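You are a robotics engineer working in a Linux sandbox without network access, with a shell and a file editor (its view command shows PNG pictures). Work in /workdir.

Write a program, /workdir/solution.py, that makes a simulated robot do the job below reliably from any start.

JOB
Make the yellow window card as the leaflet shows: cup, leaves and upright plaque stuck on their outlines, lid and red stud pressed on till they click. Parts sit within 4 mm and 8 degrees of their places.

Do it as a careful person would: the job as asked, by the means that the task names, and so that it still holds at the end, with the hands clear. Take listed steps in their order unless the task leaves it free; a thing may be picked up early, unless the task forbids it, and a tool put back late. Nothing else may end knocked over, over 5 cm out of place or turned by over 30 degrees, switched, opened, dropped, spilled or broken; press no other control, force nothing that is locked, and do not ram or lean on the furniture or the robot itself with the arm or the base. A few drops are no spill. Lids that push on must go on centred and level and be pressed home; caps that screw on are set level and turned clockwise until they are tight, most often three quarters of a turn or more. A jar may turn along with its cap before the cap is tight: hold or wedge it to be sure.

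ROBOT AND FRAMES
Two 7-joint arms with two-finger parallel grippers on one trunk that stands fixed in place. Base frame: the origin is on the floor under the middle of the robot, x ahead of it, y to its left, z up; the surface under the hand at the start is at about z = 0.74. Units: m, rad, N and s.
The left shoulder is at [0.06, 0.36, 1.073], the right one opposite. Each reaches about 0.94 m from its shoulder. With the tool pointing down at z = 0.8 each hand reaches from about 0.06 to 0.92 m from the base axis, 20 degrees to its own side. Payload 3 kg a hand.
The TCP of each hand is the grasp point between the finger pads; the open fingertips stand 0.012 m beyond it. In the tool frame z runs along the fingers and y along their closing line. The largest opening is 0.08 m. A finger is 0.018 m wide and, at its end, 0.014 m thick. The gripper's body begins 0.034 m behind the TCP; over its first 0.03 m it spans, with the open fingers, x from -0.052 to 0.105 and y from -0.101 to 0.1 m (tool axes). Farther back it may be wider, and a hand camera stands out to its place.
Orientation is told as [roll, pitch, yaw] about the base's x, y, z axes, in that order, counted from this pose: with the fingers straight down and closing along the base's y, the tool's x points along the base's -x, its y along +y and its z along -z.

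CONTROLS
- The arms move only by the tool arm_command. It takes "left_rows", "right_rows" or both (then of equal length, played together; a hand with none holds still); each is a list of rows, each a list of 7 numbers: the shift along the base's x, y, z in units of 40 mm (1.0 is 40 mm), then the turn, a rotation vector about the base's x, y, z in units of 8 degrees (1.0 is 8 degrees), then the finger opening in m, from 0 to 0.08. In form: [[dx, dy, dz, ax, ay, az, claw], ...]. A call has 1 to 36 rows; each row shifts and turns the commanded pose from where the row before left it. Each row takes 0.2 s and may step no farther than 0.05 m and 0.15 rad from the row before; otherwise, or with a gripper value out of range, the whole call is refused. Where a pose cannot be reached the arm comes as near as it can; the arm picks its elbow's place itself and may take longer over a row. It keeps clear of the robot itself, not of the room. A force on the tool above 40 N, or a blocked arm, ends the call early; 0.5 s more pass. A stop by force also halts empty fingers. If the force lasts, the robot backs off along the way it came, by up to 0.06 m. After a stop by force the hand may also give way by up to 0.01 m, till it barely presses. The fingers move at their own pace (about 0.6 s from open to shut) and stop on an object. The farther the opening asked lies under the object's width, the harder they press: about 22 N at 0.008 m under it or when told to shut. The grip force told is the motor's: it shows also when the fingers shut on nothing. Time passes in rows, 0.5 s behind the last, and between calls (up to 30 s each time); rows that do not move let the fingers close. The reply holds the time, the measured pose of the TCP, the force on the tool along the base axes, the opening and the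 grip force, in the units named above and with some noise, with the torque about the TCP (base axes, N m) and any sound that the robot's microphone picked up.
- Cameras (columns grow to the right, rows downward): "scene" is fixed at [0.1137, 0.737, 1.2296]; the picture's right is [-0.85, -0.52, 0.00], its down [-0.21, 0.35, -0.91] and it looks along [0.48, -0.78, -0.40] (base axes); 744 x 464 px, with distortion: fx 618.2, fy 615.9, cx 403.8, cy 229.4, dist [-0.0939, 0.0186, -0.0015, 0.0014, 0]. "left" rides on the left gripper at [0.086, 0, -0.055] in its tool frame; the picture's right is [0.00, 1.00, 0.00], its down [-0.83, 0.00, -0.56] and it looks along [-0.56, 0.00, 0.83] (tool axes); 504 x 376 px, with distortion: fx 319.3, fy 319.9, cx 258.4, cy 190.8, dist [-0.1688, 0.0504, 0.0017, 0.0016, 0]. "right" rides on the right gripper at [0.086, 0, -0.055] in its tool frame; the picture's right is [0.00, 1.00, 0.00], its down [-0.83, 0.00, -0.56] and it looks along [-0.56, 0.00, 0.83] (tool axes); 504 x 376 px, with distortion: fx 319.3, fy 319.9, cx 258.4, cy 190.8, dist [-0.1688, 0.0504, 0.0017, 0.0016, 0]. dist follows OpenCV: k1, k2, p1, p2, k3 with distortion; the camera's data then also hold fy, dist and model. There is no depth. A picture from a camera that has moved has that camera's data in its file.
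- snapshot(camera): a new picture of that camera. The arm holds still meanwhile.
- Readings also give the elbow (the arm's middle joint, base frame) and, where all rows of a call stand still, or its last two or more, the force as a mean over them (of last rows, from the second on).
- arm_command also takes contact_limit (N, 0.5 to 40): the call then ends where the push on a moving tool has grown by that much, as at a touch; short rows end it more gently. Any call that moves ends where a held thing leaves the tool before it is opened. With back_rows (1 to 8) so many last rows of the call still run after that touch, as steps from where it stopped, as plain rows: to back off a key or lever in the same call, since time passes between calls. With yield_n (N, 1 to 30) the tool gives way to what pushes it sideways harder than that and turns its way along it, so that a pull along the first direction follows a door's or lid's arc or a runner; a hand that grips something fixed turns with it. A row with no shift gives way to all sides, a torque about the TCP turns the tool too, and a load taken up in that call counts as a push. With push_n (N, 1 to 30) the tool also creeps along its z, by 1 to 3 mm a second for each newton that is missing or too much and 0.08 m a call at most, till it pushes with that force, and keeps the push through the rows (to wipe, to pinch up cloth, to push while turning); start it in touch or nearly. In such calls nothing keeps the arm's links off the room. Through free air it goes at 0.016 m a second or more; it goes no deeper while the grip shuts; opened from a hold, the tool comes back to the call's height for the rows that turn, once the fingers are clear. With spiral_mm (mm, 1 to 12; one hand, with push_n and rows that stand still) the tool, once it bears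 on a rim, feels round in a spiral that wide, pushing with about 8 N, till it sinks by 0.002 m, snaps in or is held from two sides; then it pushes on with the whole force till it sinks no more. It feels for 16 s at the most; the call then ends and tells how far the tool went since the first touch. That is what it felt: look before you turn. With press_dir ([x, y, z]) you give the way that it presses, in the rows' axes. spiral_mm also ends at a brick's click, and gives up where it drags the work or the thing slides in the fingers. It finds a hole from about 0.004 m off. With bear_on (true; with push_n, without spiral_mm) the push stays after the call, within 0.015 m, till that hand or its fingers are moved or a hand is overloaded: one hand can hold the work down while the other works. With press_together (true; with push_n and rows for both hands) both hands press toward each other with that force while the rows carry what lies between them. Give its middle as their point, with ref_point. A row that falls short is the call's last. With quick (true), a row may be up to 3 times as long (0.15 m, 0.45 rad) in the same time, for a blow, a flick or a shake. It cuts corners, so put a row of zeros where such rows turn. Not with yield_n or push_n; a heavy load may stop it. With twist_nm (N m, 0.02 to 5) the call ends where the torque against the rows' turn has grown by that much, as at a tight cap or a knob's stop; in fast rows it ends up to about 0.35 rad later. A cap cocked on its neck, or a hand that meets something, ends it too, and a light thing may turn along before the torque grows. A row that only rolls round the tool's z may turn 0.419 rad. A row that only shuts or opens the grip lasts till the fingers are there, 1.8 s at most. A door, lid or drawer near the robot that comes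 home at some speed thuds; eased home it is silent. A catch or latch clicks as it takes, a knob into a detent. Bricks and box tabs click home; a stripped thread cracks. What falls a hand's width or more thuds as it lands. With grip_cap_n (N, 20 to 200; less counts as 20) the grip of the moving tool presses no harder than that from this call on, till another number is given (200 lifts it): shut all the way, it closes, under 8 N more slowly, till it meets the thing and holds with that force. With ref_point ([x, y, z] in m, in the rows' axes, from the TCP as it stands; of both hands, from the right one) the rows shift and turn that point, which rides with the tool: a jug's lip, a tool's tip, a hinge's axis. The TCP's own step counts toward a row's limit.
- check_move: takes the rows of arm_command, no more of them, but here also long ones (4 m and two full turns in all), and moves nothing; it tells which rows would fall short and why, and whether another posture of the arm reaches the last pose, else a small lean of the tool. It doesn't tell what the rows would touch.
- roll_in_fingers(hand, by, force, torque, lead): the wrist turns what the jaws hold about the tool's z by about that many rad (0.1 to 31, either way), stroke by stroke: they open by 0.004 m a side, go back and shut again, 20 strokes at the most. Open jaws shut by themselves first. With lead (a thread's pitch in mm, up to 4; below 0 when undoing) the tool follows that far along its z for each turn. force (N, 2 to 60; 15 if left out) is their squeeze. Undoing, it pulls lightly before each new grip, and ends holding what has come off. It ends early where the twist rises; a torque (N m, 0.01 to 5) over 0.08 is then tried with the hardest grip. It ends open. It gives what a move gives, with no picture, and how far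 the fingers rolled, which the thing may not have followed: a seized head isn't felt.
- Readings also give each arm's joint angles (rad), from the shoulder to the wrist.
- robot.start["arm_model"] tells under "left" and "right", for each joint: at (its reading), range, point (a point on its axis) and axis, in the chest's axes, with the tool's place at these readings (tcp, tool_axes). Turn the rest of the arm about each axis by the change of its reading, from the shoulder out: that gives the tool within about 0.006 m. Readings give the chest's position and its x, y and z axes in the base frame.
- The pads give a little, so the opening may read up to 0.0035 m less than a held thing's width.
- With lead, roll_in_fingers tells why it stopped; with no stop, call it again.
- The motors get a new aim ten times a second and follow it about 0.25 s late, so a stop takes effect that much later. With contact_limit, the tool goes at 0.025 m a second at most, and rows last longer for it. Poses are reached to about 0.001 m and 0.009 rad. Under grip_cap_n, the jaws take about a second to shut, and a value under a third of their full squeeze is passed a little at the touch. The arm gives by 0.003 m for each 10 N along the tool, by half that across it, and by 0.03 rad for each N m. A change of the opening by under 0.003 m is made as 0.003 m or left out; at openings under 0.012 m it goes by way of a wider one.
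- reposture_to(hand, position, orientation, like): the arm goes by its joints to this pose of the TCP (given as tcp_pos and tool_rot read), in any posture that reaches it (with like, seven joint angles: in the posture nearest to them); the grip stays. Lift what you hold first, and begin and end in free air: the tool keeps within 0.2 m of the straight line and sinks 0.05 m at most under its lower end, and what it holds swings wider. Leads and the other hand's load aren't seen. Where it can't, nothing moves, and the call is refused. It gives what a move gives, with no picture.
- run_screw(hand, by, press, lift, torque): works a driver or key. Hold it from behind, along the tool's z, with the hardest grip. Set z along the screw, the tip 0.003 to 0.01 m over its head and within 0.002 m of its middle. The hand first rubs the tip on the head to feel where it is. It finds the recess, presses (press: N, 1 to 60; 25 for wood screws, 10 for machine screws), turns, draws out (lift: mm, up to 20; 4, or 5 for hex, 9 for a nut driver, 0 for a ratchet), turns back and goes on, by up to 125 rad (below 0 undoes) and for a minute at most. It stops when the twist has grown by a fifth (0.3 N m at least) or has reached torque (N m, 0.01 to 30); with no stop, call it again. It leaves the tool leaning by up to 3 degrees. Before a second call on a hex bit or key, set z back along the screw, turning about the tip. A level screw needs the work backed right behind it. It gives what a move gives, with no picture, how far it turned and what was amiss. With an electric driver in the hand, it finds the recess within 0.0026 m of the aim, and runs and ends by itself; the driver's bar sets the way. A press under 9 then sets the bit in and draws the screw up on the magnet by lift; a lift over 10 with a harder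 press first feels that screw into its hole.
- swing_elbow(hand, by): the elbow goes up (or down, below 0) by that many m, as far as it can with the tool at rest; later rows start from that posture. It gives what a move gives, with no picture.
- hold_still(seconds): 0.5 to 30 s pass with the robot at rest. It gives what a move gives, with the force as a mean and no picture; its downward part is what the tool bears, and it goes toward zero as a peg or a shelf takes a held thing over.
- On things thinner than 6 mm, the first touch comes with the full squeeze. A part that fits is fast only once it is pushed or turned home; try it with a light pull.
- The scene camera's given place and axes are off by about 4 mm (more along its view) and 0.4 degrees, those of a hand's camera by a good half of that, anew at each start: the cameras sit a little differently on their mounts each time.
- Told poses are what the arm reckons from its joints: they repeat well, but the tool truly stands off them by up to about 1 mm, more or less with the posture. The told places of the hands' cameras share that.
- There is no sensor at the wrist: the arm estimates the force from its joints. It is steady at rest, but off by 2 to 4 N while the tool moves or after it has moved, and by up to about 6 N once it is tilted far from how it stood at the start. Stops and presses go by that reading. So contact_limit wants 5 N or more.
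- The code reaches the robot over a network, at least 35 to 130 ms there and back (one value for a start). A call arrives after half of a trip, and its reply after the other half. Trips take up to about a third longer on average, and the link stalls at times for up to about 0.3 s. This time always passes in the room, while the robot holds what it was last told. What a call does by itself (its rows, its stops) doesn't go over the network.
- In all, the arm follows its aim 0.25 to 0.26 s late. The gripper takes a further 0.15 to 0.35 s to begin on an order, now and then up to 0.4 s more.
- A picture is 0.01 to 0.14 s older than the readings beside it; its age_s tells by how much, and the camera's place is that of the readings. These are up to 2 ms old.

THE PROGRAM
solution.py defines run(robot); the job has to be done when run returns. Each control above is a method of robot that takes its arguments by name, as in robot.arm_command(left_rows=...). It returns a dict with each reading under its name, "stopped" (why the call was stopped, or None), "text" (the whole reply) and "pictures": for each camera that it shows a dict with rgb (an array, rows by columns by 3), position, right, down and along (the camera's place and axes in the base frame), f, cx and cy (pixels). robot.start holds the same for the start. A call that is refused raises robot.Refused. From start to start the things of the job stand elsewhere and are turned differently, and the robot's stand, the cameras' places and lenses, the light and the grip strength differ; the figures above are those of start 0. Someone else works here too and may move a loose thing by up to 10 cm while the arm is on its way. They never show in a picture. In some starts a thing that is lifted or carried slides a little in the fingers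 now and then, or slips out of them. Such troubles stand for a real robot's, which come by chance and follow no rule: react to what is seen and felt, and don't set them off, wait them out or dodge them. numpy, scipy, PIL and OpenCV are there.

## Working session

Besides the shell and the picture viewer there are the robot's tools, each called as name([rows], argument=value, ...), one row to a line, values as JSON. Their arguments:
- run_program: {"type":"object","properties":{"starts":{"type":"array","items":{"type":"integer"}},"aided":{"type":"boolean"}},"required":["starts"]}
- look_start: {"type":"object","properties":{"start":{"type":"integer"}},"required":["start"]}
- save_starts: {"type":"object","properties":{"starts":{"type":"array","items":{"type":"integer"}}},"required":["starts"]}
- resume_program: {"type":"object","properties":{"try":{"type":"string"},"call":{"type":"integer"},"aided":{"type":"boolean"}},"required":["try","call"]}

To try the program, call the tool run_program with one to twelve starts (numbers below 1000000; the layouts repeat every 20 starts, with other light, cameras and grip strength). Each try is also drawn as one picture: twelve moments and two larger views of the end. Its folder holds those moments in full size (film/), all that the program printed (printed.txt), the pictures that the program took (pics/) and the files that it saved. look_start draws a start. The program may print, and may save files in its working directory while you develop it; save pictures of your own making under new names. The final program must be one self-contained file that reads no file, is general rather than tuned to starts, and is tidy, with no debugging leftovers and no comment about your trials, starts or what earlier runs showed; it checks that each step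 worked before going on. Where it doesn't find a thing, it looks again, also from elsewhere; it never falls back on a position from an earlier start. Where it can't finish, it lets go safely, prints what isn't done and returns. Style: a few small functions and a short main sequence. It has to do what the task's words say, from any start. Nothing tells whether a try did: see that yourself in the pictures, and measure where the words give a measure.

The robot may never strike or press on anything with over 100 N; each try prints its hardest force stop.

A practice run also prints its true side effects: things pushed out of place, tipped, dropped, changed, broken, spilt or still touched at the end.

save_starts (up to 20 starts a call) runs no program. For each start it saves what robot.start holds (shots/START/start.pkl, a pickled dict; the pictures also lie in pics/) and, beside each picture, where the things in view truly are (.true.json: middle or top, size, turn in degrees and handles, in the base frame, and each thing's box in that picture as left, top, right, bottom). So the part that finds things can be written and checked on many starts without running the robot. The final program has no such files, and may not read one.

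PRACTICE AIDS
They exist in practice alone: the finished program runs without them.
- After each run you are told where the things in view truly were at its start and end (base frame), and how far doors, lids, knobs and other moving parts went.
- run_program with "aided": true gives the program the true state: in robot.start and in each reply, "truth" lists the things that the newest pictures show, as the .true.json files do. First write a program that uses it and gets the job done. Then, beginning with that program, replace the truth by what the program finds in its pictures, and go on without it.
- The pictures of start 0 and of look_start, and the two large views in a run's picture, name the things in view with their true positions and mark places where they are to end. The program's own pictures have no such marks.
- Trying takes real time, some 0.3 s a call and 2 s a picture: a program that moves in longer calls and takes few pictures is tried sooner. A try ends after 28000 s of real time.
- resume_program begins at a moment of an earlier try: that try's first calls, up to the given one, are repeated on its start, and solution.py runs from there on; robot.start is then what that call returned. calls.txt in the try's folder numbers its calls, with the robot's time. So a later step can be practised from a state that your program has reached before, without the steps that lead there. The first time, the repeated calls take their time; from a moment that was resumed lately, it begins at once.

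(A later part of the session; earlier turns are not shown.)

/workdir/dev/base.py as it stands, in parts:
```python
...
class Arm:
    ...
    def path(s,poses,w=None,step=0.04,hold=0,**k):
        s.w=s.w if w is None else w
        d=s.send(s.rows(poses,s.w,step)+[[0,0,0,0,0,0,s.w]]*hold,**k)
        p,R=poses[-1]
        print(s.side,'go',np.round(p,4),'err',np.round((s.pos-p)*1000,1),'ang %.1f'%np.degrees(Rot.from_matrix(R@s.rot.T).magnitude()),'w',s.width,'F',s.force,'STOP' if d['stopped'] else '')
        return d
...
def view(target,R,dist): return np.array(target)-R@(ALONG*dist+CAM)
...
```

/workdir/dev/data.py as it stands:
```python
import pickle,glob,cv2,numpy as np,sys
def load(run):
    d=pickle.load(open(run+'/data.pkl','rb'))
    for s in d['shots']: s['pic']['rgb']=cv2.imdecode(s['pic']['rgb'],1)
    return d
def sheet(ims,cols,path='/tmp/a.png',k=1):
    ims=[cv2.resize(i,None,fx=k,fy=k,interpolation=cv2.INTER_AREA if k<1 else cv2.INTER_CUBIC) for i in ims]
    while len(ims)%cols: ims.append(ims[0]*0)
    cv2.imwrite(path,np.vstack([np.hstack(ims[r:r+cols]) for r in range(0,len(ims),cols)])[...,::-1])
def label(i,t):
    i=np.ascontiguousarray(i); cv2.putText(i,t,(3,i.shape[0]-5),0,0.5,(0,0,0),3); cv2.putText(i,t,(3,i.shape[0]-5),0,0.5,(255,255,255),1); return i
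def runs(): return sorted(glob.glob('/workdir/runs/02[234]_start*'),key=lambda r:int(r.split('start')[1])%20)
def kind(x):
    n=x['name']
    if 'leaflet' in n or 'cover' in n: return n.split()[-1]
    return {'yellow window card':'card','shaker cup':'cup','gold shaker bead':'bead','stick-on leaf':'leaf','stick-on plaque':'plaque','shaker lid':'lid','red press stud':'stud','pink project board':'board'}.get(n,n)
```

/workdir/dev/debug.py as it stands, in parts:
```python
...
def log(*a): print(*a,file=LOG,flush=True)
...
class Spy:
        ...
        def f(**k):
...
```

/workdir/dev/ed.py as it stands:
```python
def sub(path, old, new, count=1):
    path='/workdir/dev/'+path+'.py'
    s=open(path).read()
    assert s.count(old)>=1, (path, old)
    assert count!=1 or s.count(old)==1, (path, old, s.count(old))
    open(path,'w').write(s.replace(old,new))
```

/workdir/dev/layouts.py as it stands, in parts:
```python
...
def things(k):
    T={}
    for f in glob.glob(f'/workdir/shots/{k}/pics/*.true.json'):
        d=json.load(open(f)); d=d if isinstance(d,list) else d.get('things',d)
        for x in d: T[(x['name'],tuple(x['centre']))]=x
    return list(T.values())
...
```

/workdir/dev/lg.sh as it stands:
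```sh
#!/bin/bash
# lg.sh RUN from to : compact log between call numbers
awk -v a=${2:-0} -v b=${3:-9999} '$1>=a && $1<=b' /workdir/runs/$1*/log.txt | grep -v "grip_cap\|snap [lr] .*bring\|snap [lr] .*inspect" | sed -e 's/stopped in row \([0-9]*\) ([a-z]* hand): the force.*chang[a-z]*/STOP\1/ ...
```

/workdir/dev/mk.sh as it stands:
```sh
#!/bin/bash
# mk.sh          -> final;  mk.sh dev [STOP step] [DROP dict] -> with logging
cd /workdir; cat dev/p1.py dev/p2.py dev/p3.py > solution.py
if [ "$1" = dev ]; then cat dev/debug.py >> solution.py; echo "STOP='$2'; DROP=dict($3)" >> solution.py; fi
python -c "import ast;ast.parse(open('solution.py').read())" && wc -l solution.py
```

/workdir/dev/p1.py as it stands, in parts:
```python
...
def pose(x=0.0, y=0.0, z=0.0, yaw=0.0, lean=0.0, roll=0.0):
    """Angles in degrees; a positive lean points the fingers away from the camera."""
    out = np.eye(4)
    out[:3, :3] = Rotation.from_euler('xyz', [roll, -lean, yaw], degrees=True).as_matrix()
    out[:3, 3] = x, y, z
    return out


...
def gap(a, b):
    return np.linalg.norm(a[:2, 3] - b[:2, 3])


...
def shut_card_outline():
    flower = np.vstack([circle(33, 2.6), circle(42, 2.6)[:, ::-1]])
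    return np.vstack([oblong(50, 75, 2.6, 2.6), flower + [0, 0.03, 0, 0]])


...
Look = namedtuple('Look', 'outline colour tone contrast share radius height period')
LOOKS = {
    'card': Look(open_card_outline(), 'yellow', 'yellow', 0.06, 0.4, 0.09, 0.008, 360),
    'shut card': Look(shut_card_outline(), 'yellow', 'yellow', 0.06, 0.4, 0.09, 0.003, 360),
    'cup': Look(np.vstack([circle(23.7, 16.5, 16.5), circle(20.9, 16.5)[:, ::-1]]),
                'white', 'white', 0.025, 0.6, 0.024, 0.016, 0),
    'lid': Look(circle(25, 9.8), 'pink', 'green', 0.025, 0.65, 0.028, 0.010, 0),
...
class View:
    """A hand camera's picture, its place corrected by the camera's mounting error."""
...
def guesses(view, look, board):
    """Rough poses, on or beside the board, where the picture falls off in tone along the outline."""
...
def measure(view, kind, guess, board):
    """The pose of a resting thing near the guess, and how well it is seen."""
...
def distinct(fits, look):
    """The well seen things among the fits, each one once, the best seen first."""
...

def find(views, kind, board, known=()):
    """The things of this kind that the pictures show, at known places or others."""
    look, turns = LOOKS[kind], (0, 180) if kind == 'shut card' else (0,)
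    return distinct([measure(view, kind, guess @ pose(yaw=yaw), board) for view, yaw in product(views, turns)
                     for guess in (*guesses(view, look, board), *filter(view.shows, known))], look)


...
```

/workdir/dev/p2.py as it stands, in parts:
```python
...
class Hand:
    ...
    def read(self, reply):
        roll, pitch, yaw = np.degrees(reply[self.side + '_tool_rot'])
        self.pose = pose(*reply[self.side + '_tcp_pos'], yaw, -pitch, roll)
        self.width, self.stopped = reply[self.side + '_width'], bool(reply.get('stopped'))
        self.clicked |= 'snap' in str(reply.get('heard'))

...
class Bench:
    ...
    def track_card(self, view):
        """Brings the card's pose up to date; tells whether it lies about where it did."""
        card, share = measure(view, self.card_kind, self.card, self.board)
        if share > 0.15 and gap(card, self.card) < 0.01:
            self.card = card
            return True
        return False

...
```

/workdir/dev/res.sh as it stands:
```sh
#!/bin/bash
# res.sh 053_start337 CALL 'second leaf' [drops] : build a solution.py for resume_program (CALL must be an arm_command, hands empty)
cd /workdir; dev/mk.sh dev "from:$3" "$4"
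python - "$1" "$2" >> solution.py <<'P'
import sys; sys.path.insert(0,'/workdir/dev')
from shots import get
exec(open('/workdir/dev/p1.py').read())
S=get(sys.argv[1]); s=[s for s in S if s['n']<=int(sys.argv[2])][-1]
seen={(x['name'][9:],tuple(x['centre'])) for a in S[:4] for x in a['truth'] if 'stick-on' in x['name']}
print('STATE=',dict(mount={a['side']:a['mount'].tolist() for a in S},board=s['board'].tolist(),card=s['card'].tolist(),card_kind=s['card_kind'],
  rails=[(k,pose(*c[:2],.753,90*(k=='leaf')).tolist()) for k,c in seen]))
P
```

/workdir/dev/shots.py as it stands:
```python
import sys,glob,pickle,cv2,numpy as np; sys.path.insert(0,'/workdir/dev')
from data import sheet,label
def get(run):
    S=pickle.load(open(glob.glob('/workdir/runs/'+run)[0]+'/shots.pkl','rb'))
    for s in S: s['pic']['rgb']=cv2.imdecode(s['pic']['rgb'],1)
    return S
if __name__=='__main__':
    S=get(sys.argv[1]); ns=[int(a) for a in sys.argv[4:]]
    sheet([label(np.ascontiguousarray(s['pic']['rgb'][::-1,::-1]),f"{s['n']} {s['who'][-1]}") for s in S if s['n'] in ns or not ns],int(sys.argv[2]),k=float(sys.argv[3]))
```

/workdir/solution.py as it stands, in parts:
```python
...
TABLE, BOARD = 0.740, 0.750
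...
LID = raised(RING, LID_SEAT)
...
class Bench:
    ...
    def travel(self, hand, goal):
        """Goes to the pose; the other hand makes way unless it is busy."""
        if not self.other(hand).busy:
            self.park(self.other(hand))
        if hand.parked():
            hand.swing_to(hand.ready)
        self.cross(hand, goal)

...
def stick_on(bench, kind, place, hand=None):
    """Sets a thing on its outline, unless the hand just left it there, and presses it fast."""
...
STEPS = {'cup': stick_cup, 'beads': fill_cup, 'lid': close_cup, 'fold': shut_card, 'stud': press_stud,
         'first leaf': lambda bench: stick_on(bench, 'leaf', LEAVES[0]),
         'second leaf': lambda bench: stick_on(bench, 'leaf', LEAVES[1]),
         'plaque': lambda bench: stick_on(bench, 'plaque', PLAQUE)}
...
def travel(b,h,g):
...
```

```bash
cd /workdir; python - <<'E'
import sys; sys.path.insert(0,'dev')
from ed import sub
sub('p1','''def find(views, kind, board, known=()):
    """The things of this kind that the pictures show, at known places or others."""
    look, turns = LOOKS[kind], (0, 180) if kind == 'shut card' else (0,)
    return distinct([measure(view, kind, guess @ pose(yaw=yaw), board) for view, yaw in product(views, turns)
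                     for guess in (*guesses(view, look, board), *filter(view.shows, known))], look)
''','''def matches(view, kind, board, known=()):
    """Fits of the thing's outline all over the picture and at the known places."""
    rough = *guesses(view, LOOKS[kind], board), *filter(view.shows, known)
    turns = (0, 180) if kind == 'shut card' else (0,)
    return [measure(view, kind, guess @ pose(yaw=yaw), board) for yaw, guess in product(turns, rough)]


def find(views, kind, board, known=()):
    """The things of this kind that the pictures show."""
    return distinct(chain(*(matches(view, kind, board, known) for view in views)), LOOKS[kind])
''')
sub('p1',"'shut card': Look(shut_card_outline(), 'yellow', 'yellow', 0.06, 0.4,","'shut card': Look(shut_card_outline(), 'yellow', 'yellow', 0.06, 0.55,")
sub('p2','''        """Brings the card's pose up to date; tells whether it lies about where it did."""
        card, share = measure(view, self.card_kind, self.card, self.board)
        if share > 0.15 and gap(card, self.card) < 0.01:
''','''        """Brings the card's pose up to date; tells whether it lies about where it did and fits best there."""
        card, share = measure(view, self.card_kind, self.card, self.board)
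        rival = max((seen for _, seen in matches(view, self.card_kind, self.board)), default=0)
        if share > max(LOOKS[self.card_kind].share / 2, rival - 0.05) and gap(card, self.card) < 0.01:
''')
E
cat > /tmp/t.py <<'E'
import sys,glob; sys.path.insert(0,'/workdir/dev')
from shots import get
exec(open('/workdir/dev/p1.py').read())
for r in sorted(glob.glob('/workdir/runs/0[5-8]*')):
    try: S=get(r.split('/')[-1])
    except Exception: continue
    for s in S:
        if s['card_kind']=='shut card' and s['who'][-1]=='find_card':
            print(r[14:],s['n'],sorted((round(float(f[1]),2) for f in matches(View(s['pic'],s['mount']),'shut card',s['board'])),reverse=True)[:3],end='; ')
E
python /tmp/t.py | cut -c1-1500; grep -n "" runs/083_start264/calls.txt | sed -n '151,153p'
```

```text
151:151 225.6 s snapshot
152:152 229.6 s arm_command
153:153 231.6 s reposture_to
```

```bash
cd /workdir; sed -i "s/=='find_card'/=='survey'/" /tmp/t.py; python /tmp/t.py | cut -c1-1200; dev/res.sh 083_start264 169 lid; cat >> solution.py <<'E'
def shim(b):
    b.card=pose(.625,-.0315,BOARD,-89.2); b.things['cup']=b.things['lid']=b.things['bead']=[]
    b.travel(b.right,pose(.655,-.03,.82)); stick_on(b,'lid',LID,b.right)
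STEPS['lid']=shim
E
```

```text
052_start328 279 [0.65, 0.1]; 052_start328 281 [0.17, 0.16]; 052_start328 284 []; 052_start328 286 [0.68, 0.4]; 053_start333 280 []; 053_start333 282 [0.72, 0.56]; 053_start333 285 [0.37, 0.36]; 053_start333 287 [0.68, 0.54]; 053_start341 244 [0.66, 0.47]; 053_start341 246 [0.72, 0.56]; 053_start341 249 [0.7, 0.53]; 053_start341 251 [0.7, 0.54]; 053_start343 265 []; 053_start343 267 [0.62, 0.47]; 053_start343 270 [0.63, 0.44]; 053_start343 272 [0.65, 0.49]; 053_start343 277 []; 053_start343 279 [0.65, 0.46]; 053_start343 282 []; 053_start343 284 [0.79, 0.6]; 053_start343 287 []; 053_start343 289 []; 053_start343 292 []; 053_start343 294 []; 053_start343 297 []; 053_start343 299 [0.62, 0.47]; 053_start343 302 [0.63, 0.45]; 053_start343 304 [0.65, 0.49]; 053_start343 309 []; 053_start343 311 [0.68, 0.49]; 053_start343 314 []; 053_start343 316 [0.79, 0.6]; 053_start343 321 []; 053_start343 323 []; 059_start337 4 []; 059_start337 6 [0.67, 0.55]; 059_start337 10 [0.4, 0.37]; 059_start337 12 [0.67, 0.54]; 059_start337 90 []; 059_start337 92 [0.74, 0.59]; 059_start337 96 []; 059_start337 98 []; 059_start337 102 [0.69, 0.5]; 059_start337 104 [0.75, 0.59]; 059_start337 108 []; 059_start337 
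1336 solution.py
```

resume_program(try="083_start264", call=169, aided=true)

```text
start 264: the program ran to its end; ended at 644 s after 238 calls; force stops 0; side effects: none; picture: runs/084_start264/film.png
truly, at the start (base frame, m): yellow window card middle [0.627, -0.004, 0.754], turned -179.0 degrees; shaker cup middle [0.796, 0.257, 0.758], turned -56.0 degrees; gold shaker bead middle [0.504, 0.15, 0.754], turned -20.0 degrees; gold shaker bead middle [0.531, -0.086, 0.754], turned -65.0 degrees; gold shaker bead middle [0.524, 0.014, 0.754], turned 69.0 degrees; stick-on leaf middle [0.73, -0.235, 0.761], turned -90.0 degrees; stick-on leaf middle [0.73, -0.305, 0.761], turned -90.0 degrees; stick-on plaque middle [0.65, -0.27, 0.761], turned -90.0 degrees; shaker lid middle [0.724, 0.356, 0.755], turned 121.0 degrees; red press stud middle [0.707, -0.387, 0.755], turned -74.0 degrees; yellow window card cover middle [0.726, 0.007, 0.76], turned to 11.0 degrees (shut 180.0, open 0.0); pink project board middle [0.64, -0.035, 0.749], turned -90.0 degrees; window card leaflet middle [0.964, 0.006, 0.873], turned -88.0 degrees
truly, at the end (base frame, m): yellow window card middle [0.626, -0.033, 0.754], turned -90.0 degrees; shaker cup middle [0.657, -0.032, 0.759], turned 123.0 degrees; gold shaker bead middle [0.65, -0.03, 0.759], turned 158.0 degrees; gold shaker bead middle [0.665, -0.024, 0.759], turned 109.0 degrees; gold shaker bead middle [0.666, -0.04, 0.759], turned -111.0 degrees; stick-on leaf middle [0.594, -0.046, 0.756], turned -55.0 degrees; stick-on leaf middle [0.6, -0.016, 0.756], turned -125.0 degrees; stick-on plaque middle [0.565, -0.032, 0.756], turned -90.0 degrees; shaker lid middle [0.657, -0.032, 0.765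], turned -59.0 degrees; red press stud middle [0.606, -0.07, 0.758], turned 17.0 degrees
truly, parts that move: yellow window card cover turns from 180 (shut) to 0 (open) degrees: 11 at the start, 11 to 180.1 on the way, 179.7 at the end
The card is made.
```

```bash
cd /workdir; python - <<'E'
import glob,re
n=0
for f in sorted(glob.glob('/workdir/runs/0[3-8]*/log.txt')):
    t=open(f).read()
    if '=== step fold' not in t: continue
    s=t.split('=== step fold')[1].split('=== step')[0]
    c=len(re.findall('/carry_card',s)); n+=c>0
    if c>1 or re.search('grasp True \w+ lid',s): print(f[14:26],c,'left' if 'left the tool' in s else '',len(re.findall('grasp True \w+ lid',s)),len(re.findall('track_card False',s)),end=' | ')
print(n)
E
```

```text
038_start215 0  1 0 | 038_start216 0  1 0 | 041_start245 0  1 0 | 042_start300 0  1 0 | 042_start306 0  1 0 | 052_start322 0  1 0 | 053_start332 0  1 0 | 063_start345 6  7 6 | 063_start347 2  1 2 | 083_start262 2 left 0 0 | 083_start264 1  4 0 | 49<stdin>:8: SyntaxWarning: invalid escape sequence '\w'
<stdin>:8: SyntaxWarning: invalid escape sequence '\w'
```

```bash
cd /workdir; for r in 052_start322 053_start332 063_start345; do echo $r; dev/lg.sh $r | awk '/=== step fold/{f=1} /=== step stud/{f=0} f' | grep -v "check_hold\|repost" | head -14 | cut -c1-140; done
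```

```text
052_start322
135 === step fold
138   snap r shut_card/turn_card
138 track_card True 0.93 [683.5 53.5 751.9][125.0 0.3 -0.1] Terr[-0.5 -0.6 1.9] yaw125.0
140     r c8 z 0.7758 w 0.072 F [0.8, -1.8, 1.0]  
145     r c6 z 0.7761 w 0.0543 F [-0.5, -0.4, 1.9] STOP6 
151 track_card True 0.94 [671.7 -25.1 751.1][-89.6 0.2 -0.1] Terr[1.7 0.9 1.1] yaw-90.0
151 inspect lid 0.97 [-1.9 -1.8 -0.1][89.6 -1.1 1.8]Terr[1.1 0.9 0.2] yaw53.0
154   snap l stick_on/pick
156   snap l pick/grasp
158     l c8 z 0.7756 w 0.072 F [-0.1, -0.9, 0.4]  
161   snap l pick/grasp
161 track_card True 0.36 [669.8 -25.4 751.4][-89.8 0.3 -0.1] Terr[-0.2 0.6 1.4] yaw-90.0
161 grasp True left lid [699.0 -24.4 761.8][0 -0.1 -0.2] grip [ 0. -0.  0.] 
163 track_card True 0.36 [669.6 -25.3 751.5][-89.8 0.3 -0.1] Terr[-0.4 0.8 1.5] yaw-90.0
053_start332
135 === step fold
138   snap r ready_stud/pick
140   snap r pick/grasp
142     r c8 z 0.7643 w 0.0315 F [0.1, -0.5, 1.7]  
144 grasp True right stud [568.2 -81.9 750.0][0 0 0] grip [ 0. -0.  0.] 
147     r c6 z 0.7639 w 0.0161 F [-0.5, 1.3, 1.4] STOP6 
153   snap r ready_stud/set_aside
153 set_aside [510.0 -195.0 750.0][0 0 0]
155   snap r shut_card/turn_card
155 track_card True 0.97 [668.5 -135.8 751.6][-89.7 0 -0.2] Terr[-0.5 0.2 1.6] yaw-90.0
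157     r c8 z 0.7776 w 0.0722 F [-0.8, -0.5, 2.3]  
162     r c6 z 0.7779 w 0.0551 F [-0.7, 0.9, 2.3] STOP6 
168 track_card True 0.96 [619.2 -35.8 751.6][-90.1 -0.1 -0.2] Terr[0.2 0.2 1.6] yaw-90.0
168 inspect lid 0.78 [-2.8 -0.2 -0.1][90.1 -0.1 1.4]Terr[0 0.8 0.7] yaw-43.0
063_start345
262 === step fold
264   snap r ready_stud/pick
266   snap r pick/grasp
268     r c8 z 0.7638 w 0.032 F [-0.2, 1.6, -0.8]  
270 grasp True right stud [785.5 -286.9 749.9][0 0 0] grip [ 0. -0.  0.] 
273     r c6 z 0.764 w 0.0158 F [0.1, -0.4, 0.2] STOP9 
279   snap r ready_stud/set_aside
279 set_aside [620.0 -185.0 750.0][0 0 0]
281   snap r shut_card/carry_card
281 track_card True 0.66 [716.2 -12.1 751.9][-112.4 0.8 -0.1] Terr[0.2 -0.1 1.9] yaw-112.0
283     r c8 z 0.7754 w 0.0718 F [-0.5, 0.6, -1.0]  
288     r c6 z 0.7654 w 0.0551 F [-0.6, 0.9, -0.4]  
294 track_card False 0.01 [619.6 -24.3 750.0][-90.3 0.1 0.3] Terr[-96.4 -12.3 0] yaw-112.0
296 find_card [717.1 -12.8 750.8][-112.1 0.1 0.3] Terr[1.1 -0.8 0.8] yaw-112.0
```

```bash
cd /workdir; dev/lg.sh 063_start345 188 420 150 | grep -v "check_hold\|repost\|  snap [lr]\|track_card True" | head -70; tail -1 runs/063_start345/log.txt | cut -c1-600; cat runs/063_start345/printed.txt | tail -2
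```

```text
188 inspect bead 0 [-1.0 4.0 0][0 0 0]Terr[-2.2 0.5 -0.1] yaw17.0 [9.0 -6.0 0][0 0 0]Terr[-0.3 0 -0.1] yaw-11.0 [12.0 11.0 0][0 0 0]Terr[-0.7 -1.2 -3.
188 === step lid
194     l c8 z 0.766 w 0.0724 F [1.0, 0.8, 0.5]  
196 grasp True left lid [754.6 280.9 751.2][0 -0.1 0] grip [0. 8. 0.] 
201 DROP lid 1.0 [741.4 -26.3 835.6][-22.3 0.2 -0.4] ([0.743, 026, 0.767], -113.0, 'tilt', 2)
213 survey {'cup': 1, 'lid': 1, 'bead': 1, 'stud': 1, 'leaf': 2, 'plaque': 1} card [714.3 -14.0 750.4][-112.3 0.3 -0.1]
227 survey {'cup': 1, 'lid': 1, 'bead': 1, 'stud': 1, 'leaf': 2, 'plaque': 1} card [714.5 -14.0 750.3][-112.3 0.3 -0.1]
233     r c8 z 0.7773 w 0.072 F [-2.4, 0.1, -0.1]  
236 grasp True right lid [743.4 -27.4 761.2][0 1.2 -2.8] grip [ 0. -0.  0.] 
242     r c6 z 0.7773 w 0.0551 F [-1.6, 1.3, 0] STOP10 
248 inspect lid 1.0 [-0.3 0.9 0.2][0 0 0.2]Terr[0.8 -0.3 0.1] yaw-115.0 tilt3
251     r c6 z 0.7844 w 0 F [-0.9, 0.7, 2.0] STOP9 
252     r {'push_n': 25} z 0.7829 w 0 F [-9.5, -4.1, 25.8]  snap
253     r {} z 0.8071 w 0 F [-1.6, 0.2, -2.1]  pop
255 inspect lid 1.0 [-0.3 0.3 0.2][0 0 0.1]Terr[0.5 -0.3 0] yaw-115.0 tilt3
258     r c6 z 0.7842 w 0 F [-1.1, -0.4, -0.3] STOP11 
259     r {'push_n': 10} z 0.7833 w 0 F [-2.5, -2.5, 9.5]  
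262 inspect lid 1.0 [-0.4 0.3 0.2][0 0 0.1]Terr[0.2 -0.2 0.1] yaw-115.0 tilt3
262 === step fold
268     r c8 z 0.7638 w 0.032 F [-0.2, 1.6, -0.8]  
270 grasp True right stud [785.5 -286.9 749.9][0 0 0] grip [ 0. -0.  0.] 
273     r c6 z 0.764 w 0.0158 F [0.1, -0.4, 0.2] STOP9 
279 set_aside [620.0 -185.0 750.0][0 0 0]
283     r c8 z 0.7754 w 0.0718 F [-0.5, 0.6, -1.0]  
288     r c6 z 0.7654 w 0.0551 F [-0.6, 0.9, -0.4]  
294 track_card False 0.01 [619.6 -24.3 750.0][-90.3 0.1 0.3] Terr[-96.4 -12.3 0] yaw-112.0
296 find_card [717.1 -12.8 750.8][-112.1 0.1 0.3] Terr[1.1 -0.8 0.8] yaw-112.0
297 inspect lid 0.12 
303     r c8 z 0.7661 w 0.0722 F [-0.7, 0.7, -0.2]  
306 grasp True right lid [648.5 -24.0 752.3][0 0.7 1.3] grip [ 0. -0.  0.] 
311 DROP lid 0.72 [717.7 -24.5 797.5][-1.3 0.8 0.1] ([0.714, 025, 0.766], -95.0, 'tilt', 21)
315 inspect lid 0.1 
321     r c8 z 0.7762 w 0.0716 F [-1.4, -0.3, -1.1]  
324 grasp True right lid [715.6 -25.0 762.1][0 20.4 1.2] grip [ 0. -0.  0.] 
330     r c6 z 0.778 w 0.0547 F [0.1, 0.8, 0.6] STOP9 
336 inspect lid 0.95 [0 -0.2 0.2][0 -0.1 0.1]Terr[0.1 -0.1 0.2] yaw-97.0 tilt3
339     r c6 z 0.7842 w 0 F [-1.6, -0.6, 1.1] STOP9 
340     r {'push_n': 10} z 0.7835 w 0 F [-4.6, -0.2, 10.1]  
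343 inspect lid 1.0 [-0.2 0.2 0.2][0 -0.1 0.1]Terr[-0.1 0.1 0.3] yaw-97.0 tilt3
347     r c8 z 0.7753 w 0.0724 F [-1.8, 0.2, 0.1]  
352     r c6 z 0.7647 w 0.0547 F [-0.5, -0.4, 0.7]  
358 track_card False 0.01 [620.3 -24.8 750.0][-90.3 0.1 0] Terr[-97.7 -10.8 0] yaw-112.0
360 find_card [718.6 -14.4 750.8][-111.7 0.1 0.3] Terr[0.6 -0.4 0.8] yaw-112.0
361 inspect lid 0.15 
367     r c8 z 0.766 w 0.0718 F [-1.1, 0, -0.8]  
370 grasp True right lid [647.1 -25.3 752.6][0 0.2 0.7] grip [ 0. -0.  0.] 
376     r c6 z 0.7773 w 0.0544 F [-0.5, 0.6, -0.9] STOP8 
382 inspect lid 1.0 [-0.3 0.9 -0.1][111.7 3.7 -1.0]Terr[1.6 -0.5 -0.4] yaw-79.0 tilt2
385     r c6 z 0.7844 w 0 F [-1.3, -0.6, 1.3] STOP10 
386     r {'push_n': 10} z 0.7836 w 0 F [-3.5, -2.3, 9.4]  
389 inspect lid 1.0 [-0.4 1.0 0][111.7 3.4 -0.7]Terr[1.0 -0.5 -0.3] yaw-79.0 tilt2
393     r c8 z 0.7761 w 0.0722 F [-1.2, 0.4, -0.8]  
398     r c6 z 0.766 w 0.0544 F [-0.2, 0.9, -1.4]  
404 track_card False 0.01 [620.3 -24.6 750.0][-90.4 0 -0.1] Terr[-98.7 -11.6 0] yaw-112.0
406 find_card [720.1 -14.0 750.8][-111.5 0.1 0.3] Terr[1.1 -0.9 0.8] yaw-112.0
407 inspect lid 0.15 
413     r c8 z 0.7662 w 0.0724 F [-0.2, -0.1, -1.1]  
416 grasp True right lid [648.6 -25.7 752.3][0 0.5 1.1] grip [ 0. -0.  0.] 
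END [('card', [0.723, -0.014, 0.754], -112.0, 0), ('cup', [0.751, -0.025, 0.76], 94.0, 0), ('bead', [0.756, -0.039, 0.762], 19.0, 90), ('bead', [0.74, -0.03, 0.759], -10.0, 0), ('bead', [0.755, -0.025, 0.759], 18.0, 0), ('leaf', [0.78, -0.135, 0.761], -90.0, 0), ('leaf', [0.78, -0.205, 0.761], -90.0, 0), ('plaque', [0.7, -0.17, 0.761], -90.0, 0), ('lid', [0.751, -0.025, 0.767], 5.0, 3), ('stud', [0.62, -0.185, 0.755], 100.0, 0)]
Not done: fold, stud, first leaf, second leaf, plaque (the card cannot be moved).
```

```bash
cd /workdir; cat runs/*/log.txt | grep " F \[" | sed 's/.*F \[[^]]*\]//; s/stopped in row[^:]*: the [a-z ]*changed//; s/stopped in row.*left the t[a-z]*//' | sort | uniq -c | sort -rn | head -20; grep -H " pop" runs/*/log.txt | cut -c6-120
```

```text
   9418   
    704    
    191  stopped in row 10 (right hand): the force on the tool change 
    151  stopped in row 11 (right hand): the force on the tool change 
    122   snap
     54    snap
     30  stopped in row 10 (right hand): the force on the tool change snap
     25  stopped in row 12 (right hand): the force on the tool change 
     23  ;  
     23  ; 
     13  stopped in row 2 (right hand): the arm was blocked; the comm 
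      9   thud
      7  stopped in row 4 (right hand): the force on the tool passed  
      6  stopped in row 2 (right hand): the arm was blocked (forearm  
      6  stopped in row 11 (right hand): the force on the tool change snap
      5  stopped in row 3 (right hand): the force on the tool passed  
      4  stopped in row 4 (left hand): the force on the tool passed i 
      4  stopped in row 3 (right hand): the arm was blocked; the comm 
      4  stopped in row 3 (right hand): the arm was blocked (forearm  
      4  stopped in row 1 (right hand): the arm was blocked (forearm  
063_start345/log.txt:253     r {} z 0.8071 w 0.0 F [-1.6, 0.2, -2.1]  pop
```

```bash
cd /workdir; python - <<'E'
import sys; sys.path.insert(0,'dev')
from ed import sub
sub('p2',"""        self.clicked |= 'snap' in str(reply.get('heard'))
""","""        for sound in re.findall('snap|pop', str(reply.get('heard'))):
            self.clicked = sound == 'snap'
""")
sub('p1','from collections import namedtuple','import re\nfrom collections import namedtuple')
E
dev/mk.sh dev
```

```text
1338 solution.py
```

run_program(starts=[271,272,273,275,276,277,278,279,284,281,282,287], aided=true)

```text
start 271: the program ran to its end; ended at 512 s after 328 calls; force stops 0; side effects: none; picture: runs/085_start271/film.png
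truly, at the start (base frame, m): yellow window card middle [0.577, -0.083, 0.754], turned -158.0 degrees; shaker cup middle [0.692, 0.106, 0.758], turned -54.0 degrees; gold shaker bead middle [0.805, 0.28, 0.754], turned -160.0 degrees; gold shaker bead middle [0.584, 0.23, 0.754], turned 148.0 degrees; gold shaker bead middle [0.538, 0.048, 0.754], turned -154.0 degrees; stick-on leaf middle [0.78, -0.235, 0.761], turned -90.0 degrees; stick-on leaf middle [0.78, -0.305, 0.761], turned -90.0 degrees; stick-on plaque middle [0.7, -0.27, 0.761], turned -90.0 degrees; shaker lid middle [0.603, 0.317, 0.755], turned 23.0 degrees; red press stud middle [0.582, 0.065, 0.755], turned 153.0 degrees; yellow window card cover middle [0.665, -0.038, 0.76], turned to 11.0 degrees (shut 180.0, open 0.0); pink project board middle [0.69, -0.035, 0.749], turned -90.0 degrees
truly, at the end (base frame, m): yellow window card middle [0.627, -0.033, 0.754], turned -89.0 degrees; shaker cup middle [0.659, -0.032, 0.759], turned 18.0 degrees; gold shaker bead middle [0.661, -0.026, 0.759], turned -95.0 degrees; gold shaker bead middle [0.663, -0.043, 0.759], turned -141.0 degrees; gold shaker bead middle [0.647, -0.037, 0.759], turned -84.0 degrees; stick-on leaf middle [0.595, -0.045, 0.756], turned 126.0 degrees; stick-on leaf middle [0.6, -0.016, 0.756], turned -125.0 degrees; stick-on plaque middle [0.566, -0.033, 0.756], turned -89.0 degrees; shaker lid middle [0.659, -0.032, 0.765], turned 108.0 degrees; red press stud middle [0.608, -0.07, 0.758], turned -116.0 degrees
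truly, parts that move: yellow window card cover turns from 180 (shut) to 0 (open) degrees: 11 at the start, 11 to 180.1 on the way, 179.7 at the end
The card is made.

start 272: the program ran to its end; ended at 480 s after 316 calls; force stops 0; side effects: none; picture: runs/085_start272/film.png
truly, at the start (base frame, m): yellow window card middle [0.67, -0.135, 0.754], turned -90.0 degrees; shaker cup middle [0.616, 0.076, 0.758], turned -79.0 degrees; gold shaker bead middle [0.684, 0.087, 0.756], turned -132.0 degrees; gold shaker bead middle [0.533, 0.176, 0.754], turned -29.0 degrees; gold shaker bead middle [0.768, -0.094, 0.754], turned 36.0 degrees; stick-on leaf middle [0.73, -0.285, 0.761], turned -90.0 degrees; stick-on leaf middle [0.73, -0.355, 0.761], turned -90.0 degrees; stick-on plaque middle [0.65, -0.32, 0.761], turned -90.0 degrees; shaker lid middle [0.771, 0.075, 0.755], turned -43.0 degrees; red press stud middle [0.568, -0.082, 0.755], turned -99.0 degrees; yellow window card cover middle [0.661, -0.036, 0.76], turned to 11.0 degrees (shut 180.0, open 0.0); pink project board middle [0.64, -0.085, 0.749], turned -90.0 degrees
truly, at the end (base frame, m): yellow window card middle [0.625, -0.041, 0.754], turned -91.0 degrees; shaker cup middle [0.655, -0.041, 0.759], turned -80.0 degrees; gold shaker bead middle [0.653, -0.031, 0.759], turned -132.0 degrees; gold shaker bead middle [0.666, -0.041, 0.759], turned -50.0 degrees; gold shaker bead middle [0.649, -0.047, 0.759], turned 35.0 degrees; stick-on leaf middle [0.591, -0.052, 0.756], turned 125.0 degrees; stick-on leaf middle [0.598, -0.025, 0.756], turned -125.0 degrees; stick-on plaque middle [0.564, -0.04, 0.756], turned -91.0 degrees; shaker lid middle [0.655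, -0.041, 0.766], turned -45.0 degrees; red press stud middle [0.604, -0.078, 0.758], turned -16.0 degrees
truly, parts that move: yellow window card cover turns from 180 (shut) to 0 (open) degrees: 11 at the start, 11 to 180.1 on the way, 179.7 at the end
The card is made.

start 273: the program ran to its end; ended at 480 s after 321 calls; force stops 0; side effects: none; picture: runs/085_start273/film.png
truly, at the start (base frame, m): yellow window card middle [0.668, 0.103, 0.754], turned 100.0 degrees; shaker cup middle [0.649, 0.382, 0.758], turned 176.0 degrees; gold shaker bead middle [0.535, 0.147, 0.754], turned -14.0 degrees; gold shaker bead middle [0.751, 0.232, 0.754], turned -85.0 degrees; gold shaker bead middle [0.508, 0.274, 0.754], turned 2.0 degrees; stick-on leaf middle [0.73, -0.185, 0.761], turned -90.0 degrees; stick-on leaf middle [0.73, -0.255, 0.761], turned -90.0 degrees; stick-on plaque middle [0.65, -0.22, 0.761], turned -90.0 degrees; shaker lid middle [0.548, 0.339, 0.755], turned -167.0 degrees; red press stud middle [0.629, -0.098, 0.755], turned -156.0 degrees; pink project board middle [0.64, 0.015, 0.749], turned -90.0 degrees; yellow window card cover middle [0.694, 0.007, 0.76], turned to 11.0 degrees (shut 180.0, open 0.0)
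truly, at the end (base frame, m): yellow window card middle [0.624, -0.034, 0.754], turned -90.0 degrees; shaker cup middle [0.654, -0.034, 0.759], turned -14.0 degrees; gold shaker bead middle [0.664, -0.041, 0.759], turned 157.0 degrees; gold shaker bead middle [0.655, -0.024, 0.759], turned 87.0 degrees; gold shaker bead middle [0.645, -0.04, 0.759], turned 173.0 degrees; stick-on leaf middle [0.598, -0.018, 0.756], turned -124.0 degrees; stick-on leaf middle [0.591, -0.046, 0.756], turned 126.0 degrees; stick-on plaque middle [0.562, -0.034, 0.756], turned -90.0 degrees; shaker lid middle [0.654, -0.034, 0.765], turned 4.0 degrees; red press stud middle [0.604, -0.071, 0.758], turned -70.0 degrees
truly, parts that move: yellow window card cover turns from 180 (shut) to 0 (open) degrees: 11 at the start, 11 to 180.1 on the way, 179.7 at the end
The card is made.

start 275: the program ran to its end; ended at 339 s after 208 calls; force stops 0; side effects: none; picture: runs/085_start275/film.png
truly, at the start (base frame, m): yellow window card middle [0.713, 0.079, 0.754], turned 38.0 degrees; shaker cup middle [0.756, 0.252, 0.76], turned -105.0 degrees; gold shaker bead middle [0.845, 0.223, 0.754], turned 159.0 degrees; gold shaker bead middle [0.726, 0.371, 0.754], turned 9.0 degrees; gold shaker bead middle [0.871, 0.026, 0.744], turned -65.0 degrees; stick-on leaf middle [0.78, -0.185, 0.761], turned -90.0 degrees; stick-on leaf middle [0.78, -0.255, 0.761], turned -90.0 degrees; stick-on plaque middle [0.7, -0.22, 0.761], turned -90.0 degrees; shaker lid middle [0.585, 0.16, 0.755], turned 180.0 degrees; red press stud middle [0.603, -0.243, 0.755], turned -40.0 degrees; yellow window card cover middle [0.641, 0.011, 0.76], turned to 11.0 degrees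 (shut 180.0, open 0.0); pink project board middle [0.69, 0.015, 0.749], turned -90.0 degrees
truly, at the end (base frame, m): yellow window card middle [0.713, 0.08, 0.754], turned 38.0 degrees; shaker cup middle [0.694, 0.103, 0.759], turned -107.0 degrees; gold shaker bead middle [0.684, 0.095, 0.759], turned 152.0 degrees; gold shaker bead middle [0.685, 0.112, 0.759], turned 6.0 degrees; gold shaker bead middle [0.7, 0.101, 0.759], turned 139.0 degrees; stick-on leaf middle [0.78, -0.185, 0.761], turned -90.0 degrees; stick-on leaf middle [0.78, -0.255, 0.761], turned -90.0 degrees; stick-on plaque middle [0.7, -0.22, 0.761], turned -90.0 degrees; shaker lid middle [0.585, 0.16, 0.755], turned 180.0 degrees; red press stud middle [0.603, -0.243, 0.755], turned -40.0 degrees
truly, parts that move: yellow window card cover turns from 180 (shut) to 0 (open) degrees: 11 at the start, 11 to 11 on the way, 11 at the end
Not done: beads, lid, fold, stud, first leaf, second leaf, plaque (no bead is in sight).

start 276: the program ran to its end; ended at 468 s after 303 calls; force stops 0; side effects: none; picture: runs/085_start276/film.png
truly, at the start (base frame, m): yellow window card middle [0.58, 0.002, 0.754], turned 120.0 degrees; shaker cup middle [0.767, 0.386, 0.758], turned -80.0 degrees; gold shaker bead middle [0.763, 0.241, 0.754], turned 94.0 degrees; gold shaker bead middle [0.706, 0.386, 0.754], turned -45.0 degrees; gold shaker bead middle [0.643, 0.14, 0.754], turned -94.0 degrees; stick-on leaf middle [0.73, -0.185, 0.761], turned -90.0 degrees; stick-on leaf middle [0.73, -0.255, 0.761], turned -90.0 degrees; stick-on plaque middle [0.65, -0.22, 0.761], turned -90.0 degrees; shaker lid middle [0.665, 0.298, 0.755], turned -174.0 degrees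; red press stud middle [0.495, -0.247, 0.755], turned -148.0 degrees; yellow window card cover middle [0.637, -0.079, 0.76], turned to 11.0 degrees (shut 180.0, open 0.0); pink project board middle [0.64, 0.015, 0.749], turned -90.0 degrees
truly, at the end (base frame, m): yellow window card middle [0.627, -0.037, 0.754], turned -91.0 degrees; shaker cup middle [0.656, -0.038, 0.759], turned 70.0 degrees; gold shaker bead middle [0.668, -0.041, 0.759], turned -116.0 degrees; gold shaker bead middle [0.657, -0.025, 0.759], turned 117.0 degrees; gold shaker bead middle [0.647, -0.043, 0.759], turned 56.0 degrees; stick-on leaf middle [0.594, -0.05, 0.756], turned 124.0 degrees; stick-on leaf middle [0.601, -0.02, 0.756], turned -126.0 degrees; stick-on plaque middle [0.566, -0.036, 0.756], turned -90.0 degrees; shaker lid middle [0.656, -0.037, 0.766], turned -25.0 degrees; red press stud middle [0.606, -0.073, 0.758], turned -59.0 degrees
truly, parts that move: yellow window card cover turns from 180 (shut) to 0 (open) degrees: 11 at the start, 11 to 180.1 on the way, 179.7 at the end
The card is made.

start 277: the program ran to its end; ended at 469 s after 299 calls; force stops 0; side effects: none; picture: runs/085_start277/film.png
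truly, at the start (base frame, m): yellow window card middle [0.493, 0.051, 0.754], turned 114.0 degrees; shaker cup middle [0.732, 0.421, 0.758], turned -67.0 degrees; gold shaker bead middle [0.589, 0.402, 0.754], turned 174.0 degrees; gold shaker bead middle [0.549, 0.192, 0.754], turned -114.0 degrees; gold shaker bead middle [0.471, 0.205, 0.754], turned -34.0 degrees; stick-on leaf middle [0.68, -0.135, 0.761], turned -90.0 degrees; stick-on leaf middle [0.68, -0.205, 0.761], turned -90.0 degrees; stick-on plaque middle [0.6, -0.17, 0.761], turned -90.0 degrees; shaker lid middle [0.699, 0.056, 0.755], turned -111.0 degrees; red press stud middle [0.49, -0.22, 0.755], turned 93.0 degrees; pink project board middle [0.59, 0.065, 0.749], turned -90.0 degrees; yellow window card cover middle [0.542, -0.036, 0.76], turned to 11.0 degrees (shut 180.0, open 0.0)
truly, at the end (base frame, m): yellow window card middle [0.625, -0.031, 0.754], turned -89.0 degrees; shaker cup middle [0.655, -0.03, 0.759], turned 85.0 degrees; gold shaker bead middle [0.665, -0.037, 0.759], turned -25.0 degrees; gold shaker bead middle [0.645, -0.035, 0.759], turned 46.0 degrees; gold shaker bead middle [0.657, -0.018, 0.759], turned 136.0 degrees; stick-on leaf middle [0.593, -0.045, 0.756], turned 127.0 degrees; stick-on leaf middle [0.598, -0.015, 0.756], turned -123.0 degrees; stick-on plaque middle [0.563, -0.032, 0.756], turned -88.0 degrees; shaker lid middle [0.656, -0.03, 0.766], turned 51.0 degrees; red press stud middle [0.606, -0.068, 0.758], turned -175.0 degrees
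truly, parts that move: yellow window card cover turns from 180 (shut) to 0 (open) degrees: 11 at the start, 10.9 to 180.1 on the way, 179.7 at the end
The card is made.

start 278: the program ran to its end; ended at 527 s after 343 calls; force stops 0; side effects: none; picture: runs/085_start278/film.png
truly, at the start (base frame, m): yellow window card middle [0.651, 0.028, 0.754], turned 178.0 degrees; shaker cup middle [0.506, 0.077, 0.758], turned -155.0 degrees; gold shaker bead middle [0.517, 0.24, 0.754], turned -57.0 degrees; gold shaker bead middle [0.621, 0.456, 0.754], turned -148.0 degrees; gold shaker bead middle [0.516, -0.019, 0.754], turned -51.0 degrees; stick-on leaf middle [0.73, -0.135, 0.761], turned -90.0 degrees; stick-on leaf middle [0.73, -0.205, 0.761], turned -90.0 degrees; stick-on plaque middle [0.65, -0.17, 0.761], turned -90.0 degrees; shaker lid middle [0.779, 0.237, 0.755], turned -174.0 degrees; red press stud middle [0.592, -0.094, 0.755], turned -26.0 degrees; pink project board middle [0.64, 0.065, 0.749], turned -90.0 degrees; yellow window card cover middle [0.75, 0.033, 0.76], turned to 11.0 degrees (shut 180.0, open 0.0)
truly, at the end (base frame, m): yellow window card middle [0.624, -0.03, 0.754], turned -88.0 degrees; shaker cup middle [0.655, -0.029, 0.759], turned -64.0 degrees; gold shaker bead middle [0.644, -0.037, 0.759], turned 38.0 degrees; gold shaker bead middle [0.664, -0.036, 0.759], turned -57.0 degrees; gold shaker bead middle [0.654, -0.018, 0.759], turned 40.0 degrees; stick-on leaf middle [0.592, -0.045, 0.756], turned 127.0 degrees; stick-on leaf middle [0.597, -0.014, 0.756], turned -123.0 degrees; stick-on plaque middle [0.562, -0.031, 0.756], turned -89.0 degrees; shaker lid middle [0.655,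 -0.029, 0.766], turned -82.0 degrees; red press stud middle [0.605, -0.068, 0.758], turned 71.0 degrees
truly, parts that move: yellow window card cover turns from 180 (shut) to 0 (open) degrees: 11 at the start, 11 to 180.1 on the way, 179.7 at the end
The card is made.

start 279: the program ran to its end; ended at 431 s after 291 calls; force stops 0; side effects: none; picture: runs/085_start279/film.png
truly, at the start (base frame, m): yellow window card middle [0.709, 0.054, 0.754], turned -72.0 degrees; shaker cup middle [0.654, 0.369, 0.758], turned 76.0 degrees; gold shaker bead middle [0.839, 0.092, 0.754], turned -62.0 degrees; gold shaker bead middle [0.552, 0.022, 0.754], turned 147.0 degrees; gold shaker bead middle [0.534, 0.133, 0.754], turned -95.0 degrees; stick-on leaf middle [0.78, -0.135, 0.761], turned -90.0 degrees; stick-on leaf middle [0.78, -0.205, 0.761], turned -90.0 degrees; stick-on plaque middle [0.7, -0.17, 0.761], turned -90.0 degrees; shaker lid middle [0.797, 0.42, 0.755], turned 36.0 degrees; red press stud middle [0.591, -0.19, 0.755], turned -8.0 degrees; yellow window card cover middle [0.671, 0.146, 0.76], turned to 11.0 degrees (shut 180.0, open 0.0); pink project board middle [0.69, 0.065, 0.749], turned -90.0 degrees
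truly, at the end (base frame, m): yellow window card middle [0.625, -0.032, 0.754], turned -89.0 degrees; shaker cup middle [0.655, -0.03, 0.759], turned 57.0 degrees; gold shaker bead middle [0.654, -0.019, 0.759], turned -63.0 degrees; gold shaker bead middle [0.664, -0.035, 0.759], turned 128.0 degrees; gold shaker bead middle [0.646, -0.035, 0.759], turned -114.0 degrees; stick-on leaf middle [0.592, -0.046, 0.756], turned 126.0 degrees; stick-on leaf middle [0.598, -0.015, 0.756], turned -124.0 degrees; stick-on plaque middle [0.563, -0.033, 0.756], turned -89.0 degrees; shaker lid middle [0.655, -0.031, 0.766], turned 17.0 degrees; red press stud middle [0.605, -0.069, 0.758], turned 78.0 degrees
truly, parts that move: yellow window card cover turns from 180 (shut) to 0 (open) degrees: 11 at the start, 11 to 180.1 on the way, 179.7 at the end
The card is made.

start 284: the program ran to its end; ended at 489 s after 307 calls; force stops 0; side effects: none; picture: runs/085_start284/film.png
truly, at the start (base frame, m): yellow window card middle [0.627, -0.004, 0.754], turned -179.0 degrees; shaker cup middle [0.796, 0.257, 0.758], turned -56.0 degrees; gold shaker bead middle [0.504, 0.15, 0.754], turned -20.0 degrees; gold shaker bead middle [0.531, -0.086, 0.754], turned -65.0 degrees; gold shaker bead middle [0.524, 0.014, 0.754], turned 69.0 degrees; stick-on leaf middle [0.73, -0.235, 0.761], turned -90.0 degrees; stick-on leaf middle [0.73, -0.305, 0.761], turned -90.0 degrees; stick-on plaque middle [0.65, -0.27, 0.761], turned -90.0 degrees; shaker lid middle [0.724, 0.356, 0.755], turned 121.0 degrees; red press stud middle [0.707, -0.387, 0.755], turned -74.0 degrees; yellow window card cover middle [0.726, 0.007, 0.76], turned to 11.0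 degrees (shut 180.0, open 0.0); pink project board middle [0.64, -0.035, 0.749], turned -90.0 degrees
truly, at the end (base frame, m): yellow window card middle [0.624, -0.034, 0.754], turned -90.0 degrees; shaker cup middle [0.654, -0.034, 0.759], turned 34.0 degrees; gold shaker bead middle [0.654, -0.023, 0.759], turned 70.0 degrees; gold shaker bead middle [0.662, -0.037, 0.759], turned 27.0 degrees; gold shaker bead middle [0.644, -0.04, 0.759], turned 158.0 degrees; stick-on leaf middle [0.592, -0.048, 0.756], turned 126.0 degrees; stick-on leaf middle [0.598, -0.018, 0.756], turned -124.0 degrees; stick-on plaque middle [0.563, -0.034, 0.756], turned -90.0 degrees; shaker lid middle [0.654, -0.033, 0.766], turned -149.0 degrees; red press stud middle [0.604, -0.071, 0.758], turned 16.0 degrees
truly, parts that move: yellow window card cover turns from 180 (shut) to 0 (open) degrees: 11 at the start, 11 to 180.1 on the way, 179.7 at the end
The card is made.

start 281: the program ran to its end; ended at 540 s after 355 calls; force stops 0; side effects: none; picture: runs/085_start281/film.png
truly, at the start (base frame, m): yellow window card middle [0.586, -0.028, 0.754], turned 21.0 degrees; shaker cup middle [0.475, 0.121, 0.758], turned 178.0 degrees; gold shaker bead middle [0.57, 0.112, 0.754], turned -95.0 degrees; gold shaker bead middle [0.747, -0.053, 0.754], turned 136.0 degrees; gold shaker bead middle [0.698, 0.089, 0.754], turned -53.0 degrees; stick-on leaf middle [0.68, -0.235, 0.761], turned -90.0 degrees; stick-on leaf middle [0.68, -0.305, 0.761], turned -90.0 degrees; stick-on plaque middle [0.6, -0.27, 0.761], turned -90.0 degrees; shaker lid middle [0.755, 0.253, 0.753], turned -171.0 degrees; red press stud middle [0.745, -0.275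, 0.755], turned -51.0 degrees; yellow window card cover middle [0.496, -0.071, 0.76], turned to 11.0 degrees (shut 180.0, open 0.0); pink project board middle [0.59, -0.035, 0.749], turned -90.0 degrees; window card leaflet middle [0.876, -0.094, 0.873], turned -91.0 degrees
truly, at the end (base frame, m): yellow window card middle [0.623, -0.034, 0.754], turned -90.0 degrees; shaker cup middle [0.653, -0.033, 0.759], turned 68.0 degrees; gold shaker bead middle [0.655, -0.025, 0.759], turned 145.0 degrees; gold shaker bead middle [0.663, -0.04, 0.759], turned 30.0 degrees; gold shaker bead middle [0.644, -0.041, 0.759], turned 178.0 degrees; stick-on leaf middle [0.591, -0.047, 0.756], turned 125.0 degrees; stick-on leaf middle [0.596, -0.017, 0.756], turned -124.0 degrees; stick-on plaque middle [0.561, -0.034, 0.756], turned -90.0 degrees; shaker lid middle [0.653, -0.033, 0.766], turned 79.0 degrees; red press stud middle [0.603, -0.071, 0.758], turned 39.0 degrees
truly, parts that move: yellow window card cover turns from 180 (shut) to 0 (open) degrees: 11 at the start, 11 to 180.1 on the way, 179.7 at the end
The card is made.

start 282: the program ran to its end; ended at 513 s after 316 calls; force stops 0; side effects: none; picture: runs/085_start282/film.png
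truly, at the start (base frame, m): yellow window card middle [0.683, 0.053, 0.754], turned 125.0 degrees; shaker cup middle [0.696, 0.394, 0.758], turned -10.0 degrees; gold shaker bead middle [0.862, 0.366, 0.754], turned 59.0 degrees; gold shaker bead middle [0.767, 0.312, 0.754], turned -109.0 degrees; gold shaker bead middle [0.755, 0.19, 0.754], turned -44.0 degrees; stick-on leaf middle [0.83, -0.135, 0.761], turned -90.0 degrees; stick-on leaf middle [0.83, -0.205, 0.761], turned -90.0 degrees; stick-on plaque middle [0.75, -0.17, 0.761], turned -90.0 degrees; shaker lid middle [0.593, 0.242, 0.755], turned -97.0 degrees; red press stud middle [0.675, -0.213, 0.755], turned -146.0 degrees; yellow window card cover middle [0.747, -0.023, 0.76], turned to 11.0 degrees (shut 180.0, open 0.0)
truly, at the end (base frame, m): yellow window card middle [0.676, -0.029, 0.754], turned -89.0 degrees; shaker cup middle [0.707, -0.029, 0.759], turned 130.0 degrees; gold shaker bead middle [0.707, -0.018, 0.759], turned -162.0 degrees; gold shaker bead middle [0.716, -0.034, 0.759], turned 43.0 degrees; gold shaker bead middle [0.698, -0.035, 0.759], turned 107.0 degrees; stick-on leaf middle [0.645, -0.043, 0.756], turned -54.0 degrees; stick-on leaf middle [0.649, -0.013, 0.756], turned -124.0 degrees; stick-on plaque middle [0.614, -0.028, 0.756], turned -89.0 degrees; shaker lid middle [0.707, -0.028, 0.766], turned 53.0 degrees; red press stud middle [0.657, -0.066, 0.758], turned -55.0 degrees
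truly, parts that move: yellow window card cover turns from 180 (shut) to 0 (open) degrees: 11 at the start, 11 to 180.1 on the way, 179.7 at the end
The card is made.

start 287: the program ran to its end; ended at 503 s after 336 calls; force stops 0; side effects: none; picture: runs/085_start287/film.png
truly, at the start (base frame, m): yellow window card middle [0.546, 0.185, 0.755], turned -171.0 degrees; shaker cup middle [0.495, 0.318, 0.758], turned 45.0 degrees; gold shaker bead middle [0.419, 0.092, 0.754], turned -84.0 degrees; gold shaker bead middle [0.539, 0.442, 0.754], turned 131.0 degrees; gold shaker bead middle [0.671, 0.315, 0.754], turned 45.0 degrees; stick-on leaf middle [0.63, -0.135, 0.761], turned -90.0 degrees; stick-on leaf middle [0.63, -0.205, 0.761], turned -90.0 degrees; stick-on plaque middle [0.55, -0.17, 0.761], turned -90.0 degrees; shaker lid middle [0.64, 0.411, 0.755], turned 122.0 degrees; red press stud middle [0.713, -0.256, 0.745], turned -75.0 degrees; yellow window card cover middle [0.642, 0.209, 0.762], turned to 11.0 degrees (shut 180.0, open 0.0); pink project board middle [0.54, 0.065, 0.749], turned -90.0 degrees; window card leaflet middle [0.875, -0.013, 0.873], turned -94.0 degrees
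truly, at the end (base frame, m): yellow window card middle [0.584, -0.032, 0.754], turned -89.0 degrees; shaker cup middle [0.614, -0.031, 0.759], turned 126.0 degrees; gold shaker bead middle [0.604, -0.036, 0.759], turned -2.0 degrees; gold shaker bead middle [0.614, -0.019, 0.759], turned -147.0 degrees; gold shaker bead middle [0.624, -0.034, 0.759], turned 125.0 degrees; stick-on leaf middle [0.551, -0.045, 0.756], turned 127.0 degrees; stick-on leaf middle [0.557, -0.015, 0.756], turned -124.0 degrees; stick-on plaque middle [0.522, -0.033, 0.756], turned -89.0 degrees; shaker lid middle [0.614, -0.031, 0.766], turned -156.0 degrees; red press stud middle [0.565, -0.069, 0.758], turned 16.0 degrees; pink project board middle [0.54, 0.065, 0.749], turned -90.0 degrees; yellow window card cover middle [0.575, -0.032, 0.753], turned to 179.7 degrees (shut 180.0, open 0.0)
truly, parts that move: yellow window card cover turns from 180 (shut) to 0 (open) degrees: 11 at the start, 11 to 180.1 on the way, 179.7 at the end
The card is made.
```

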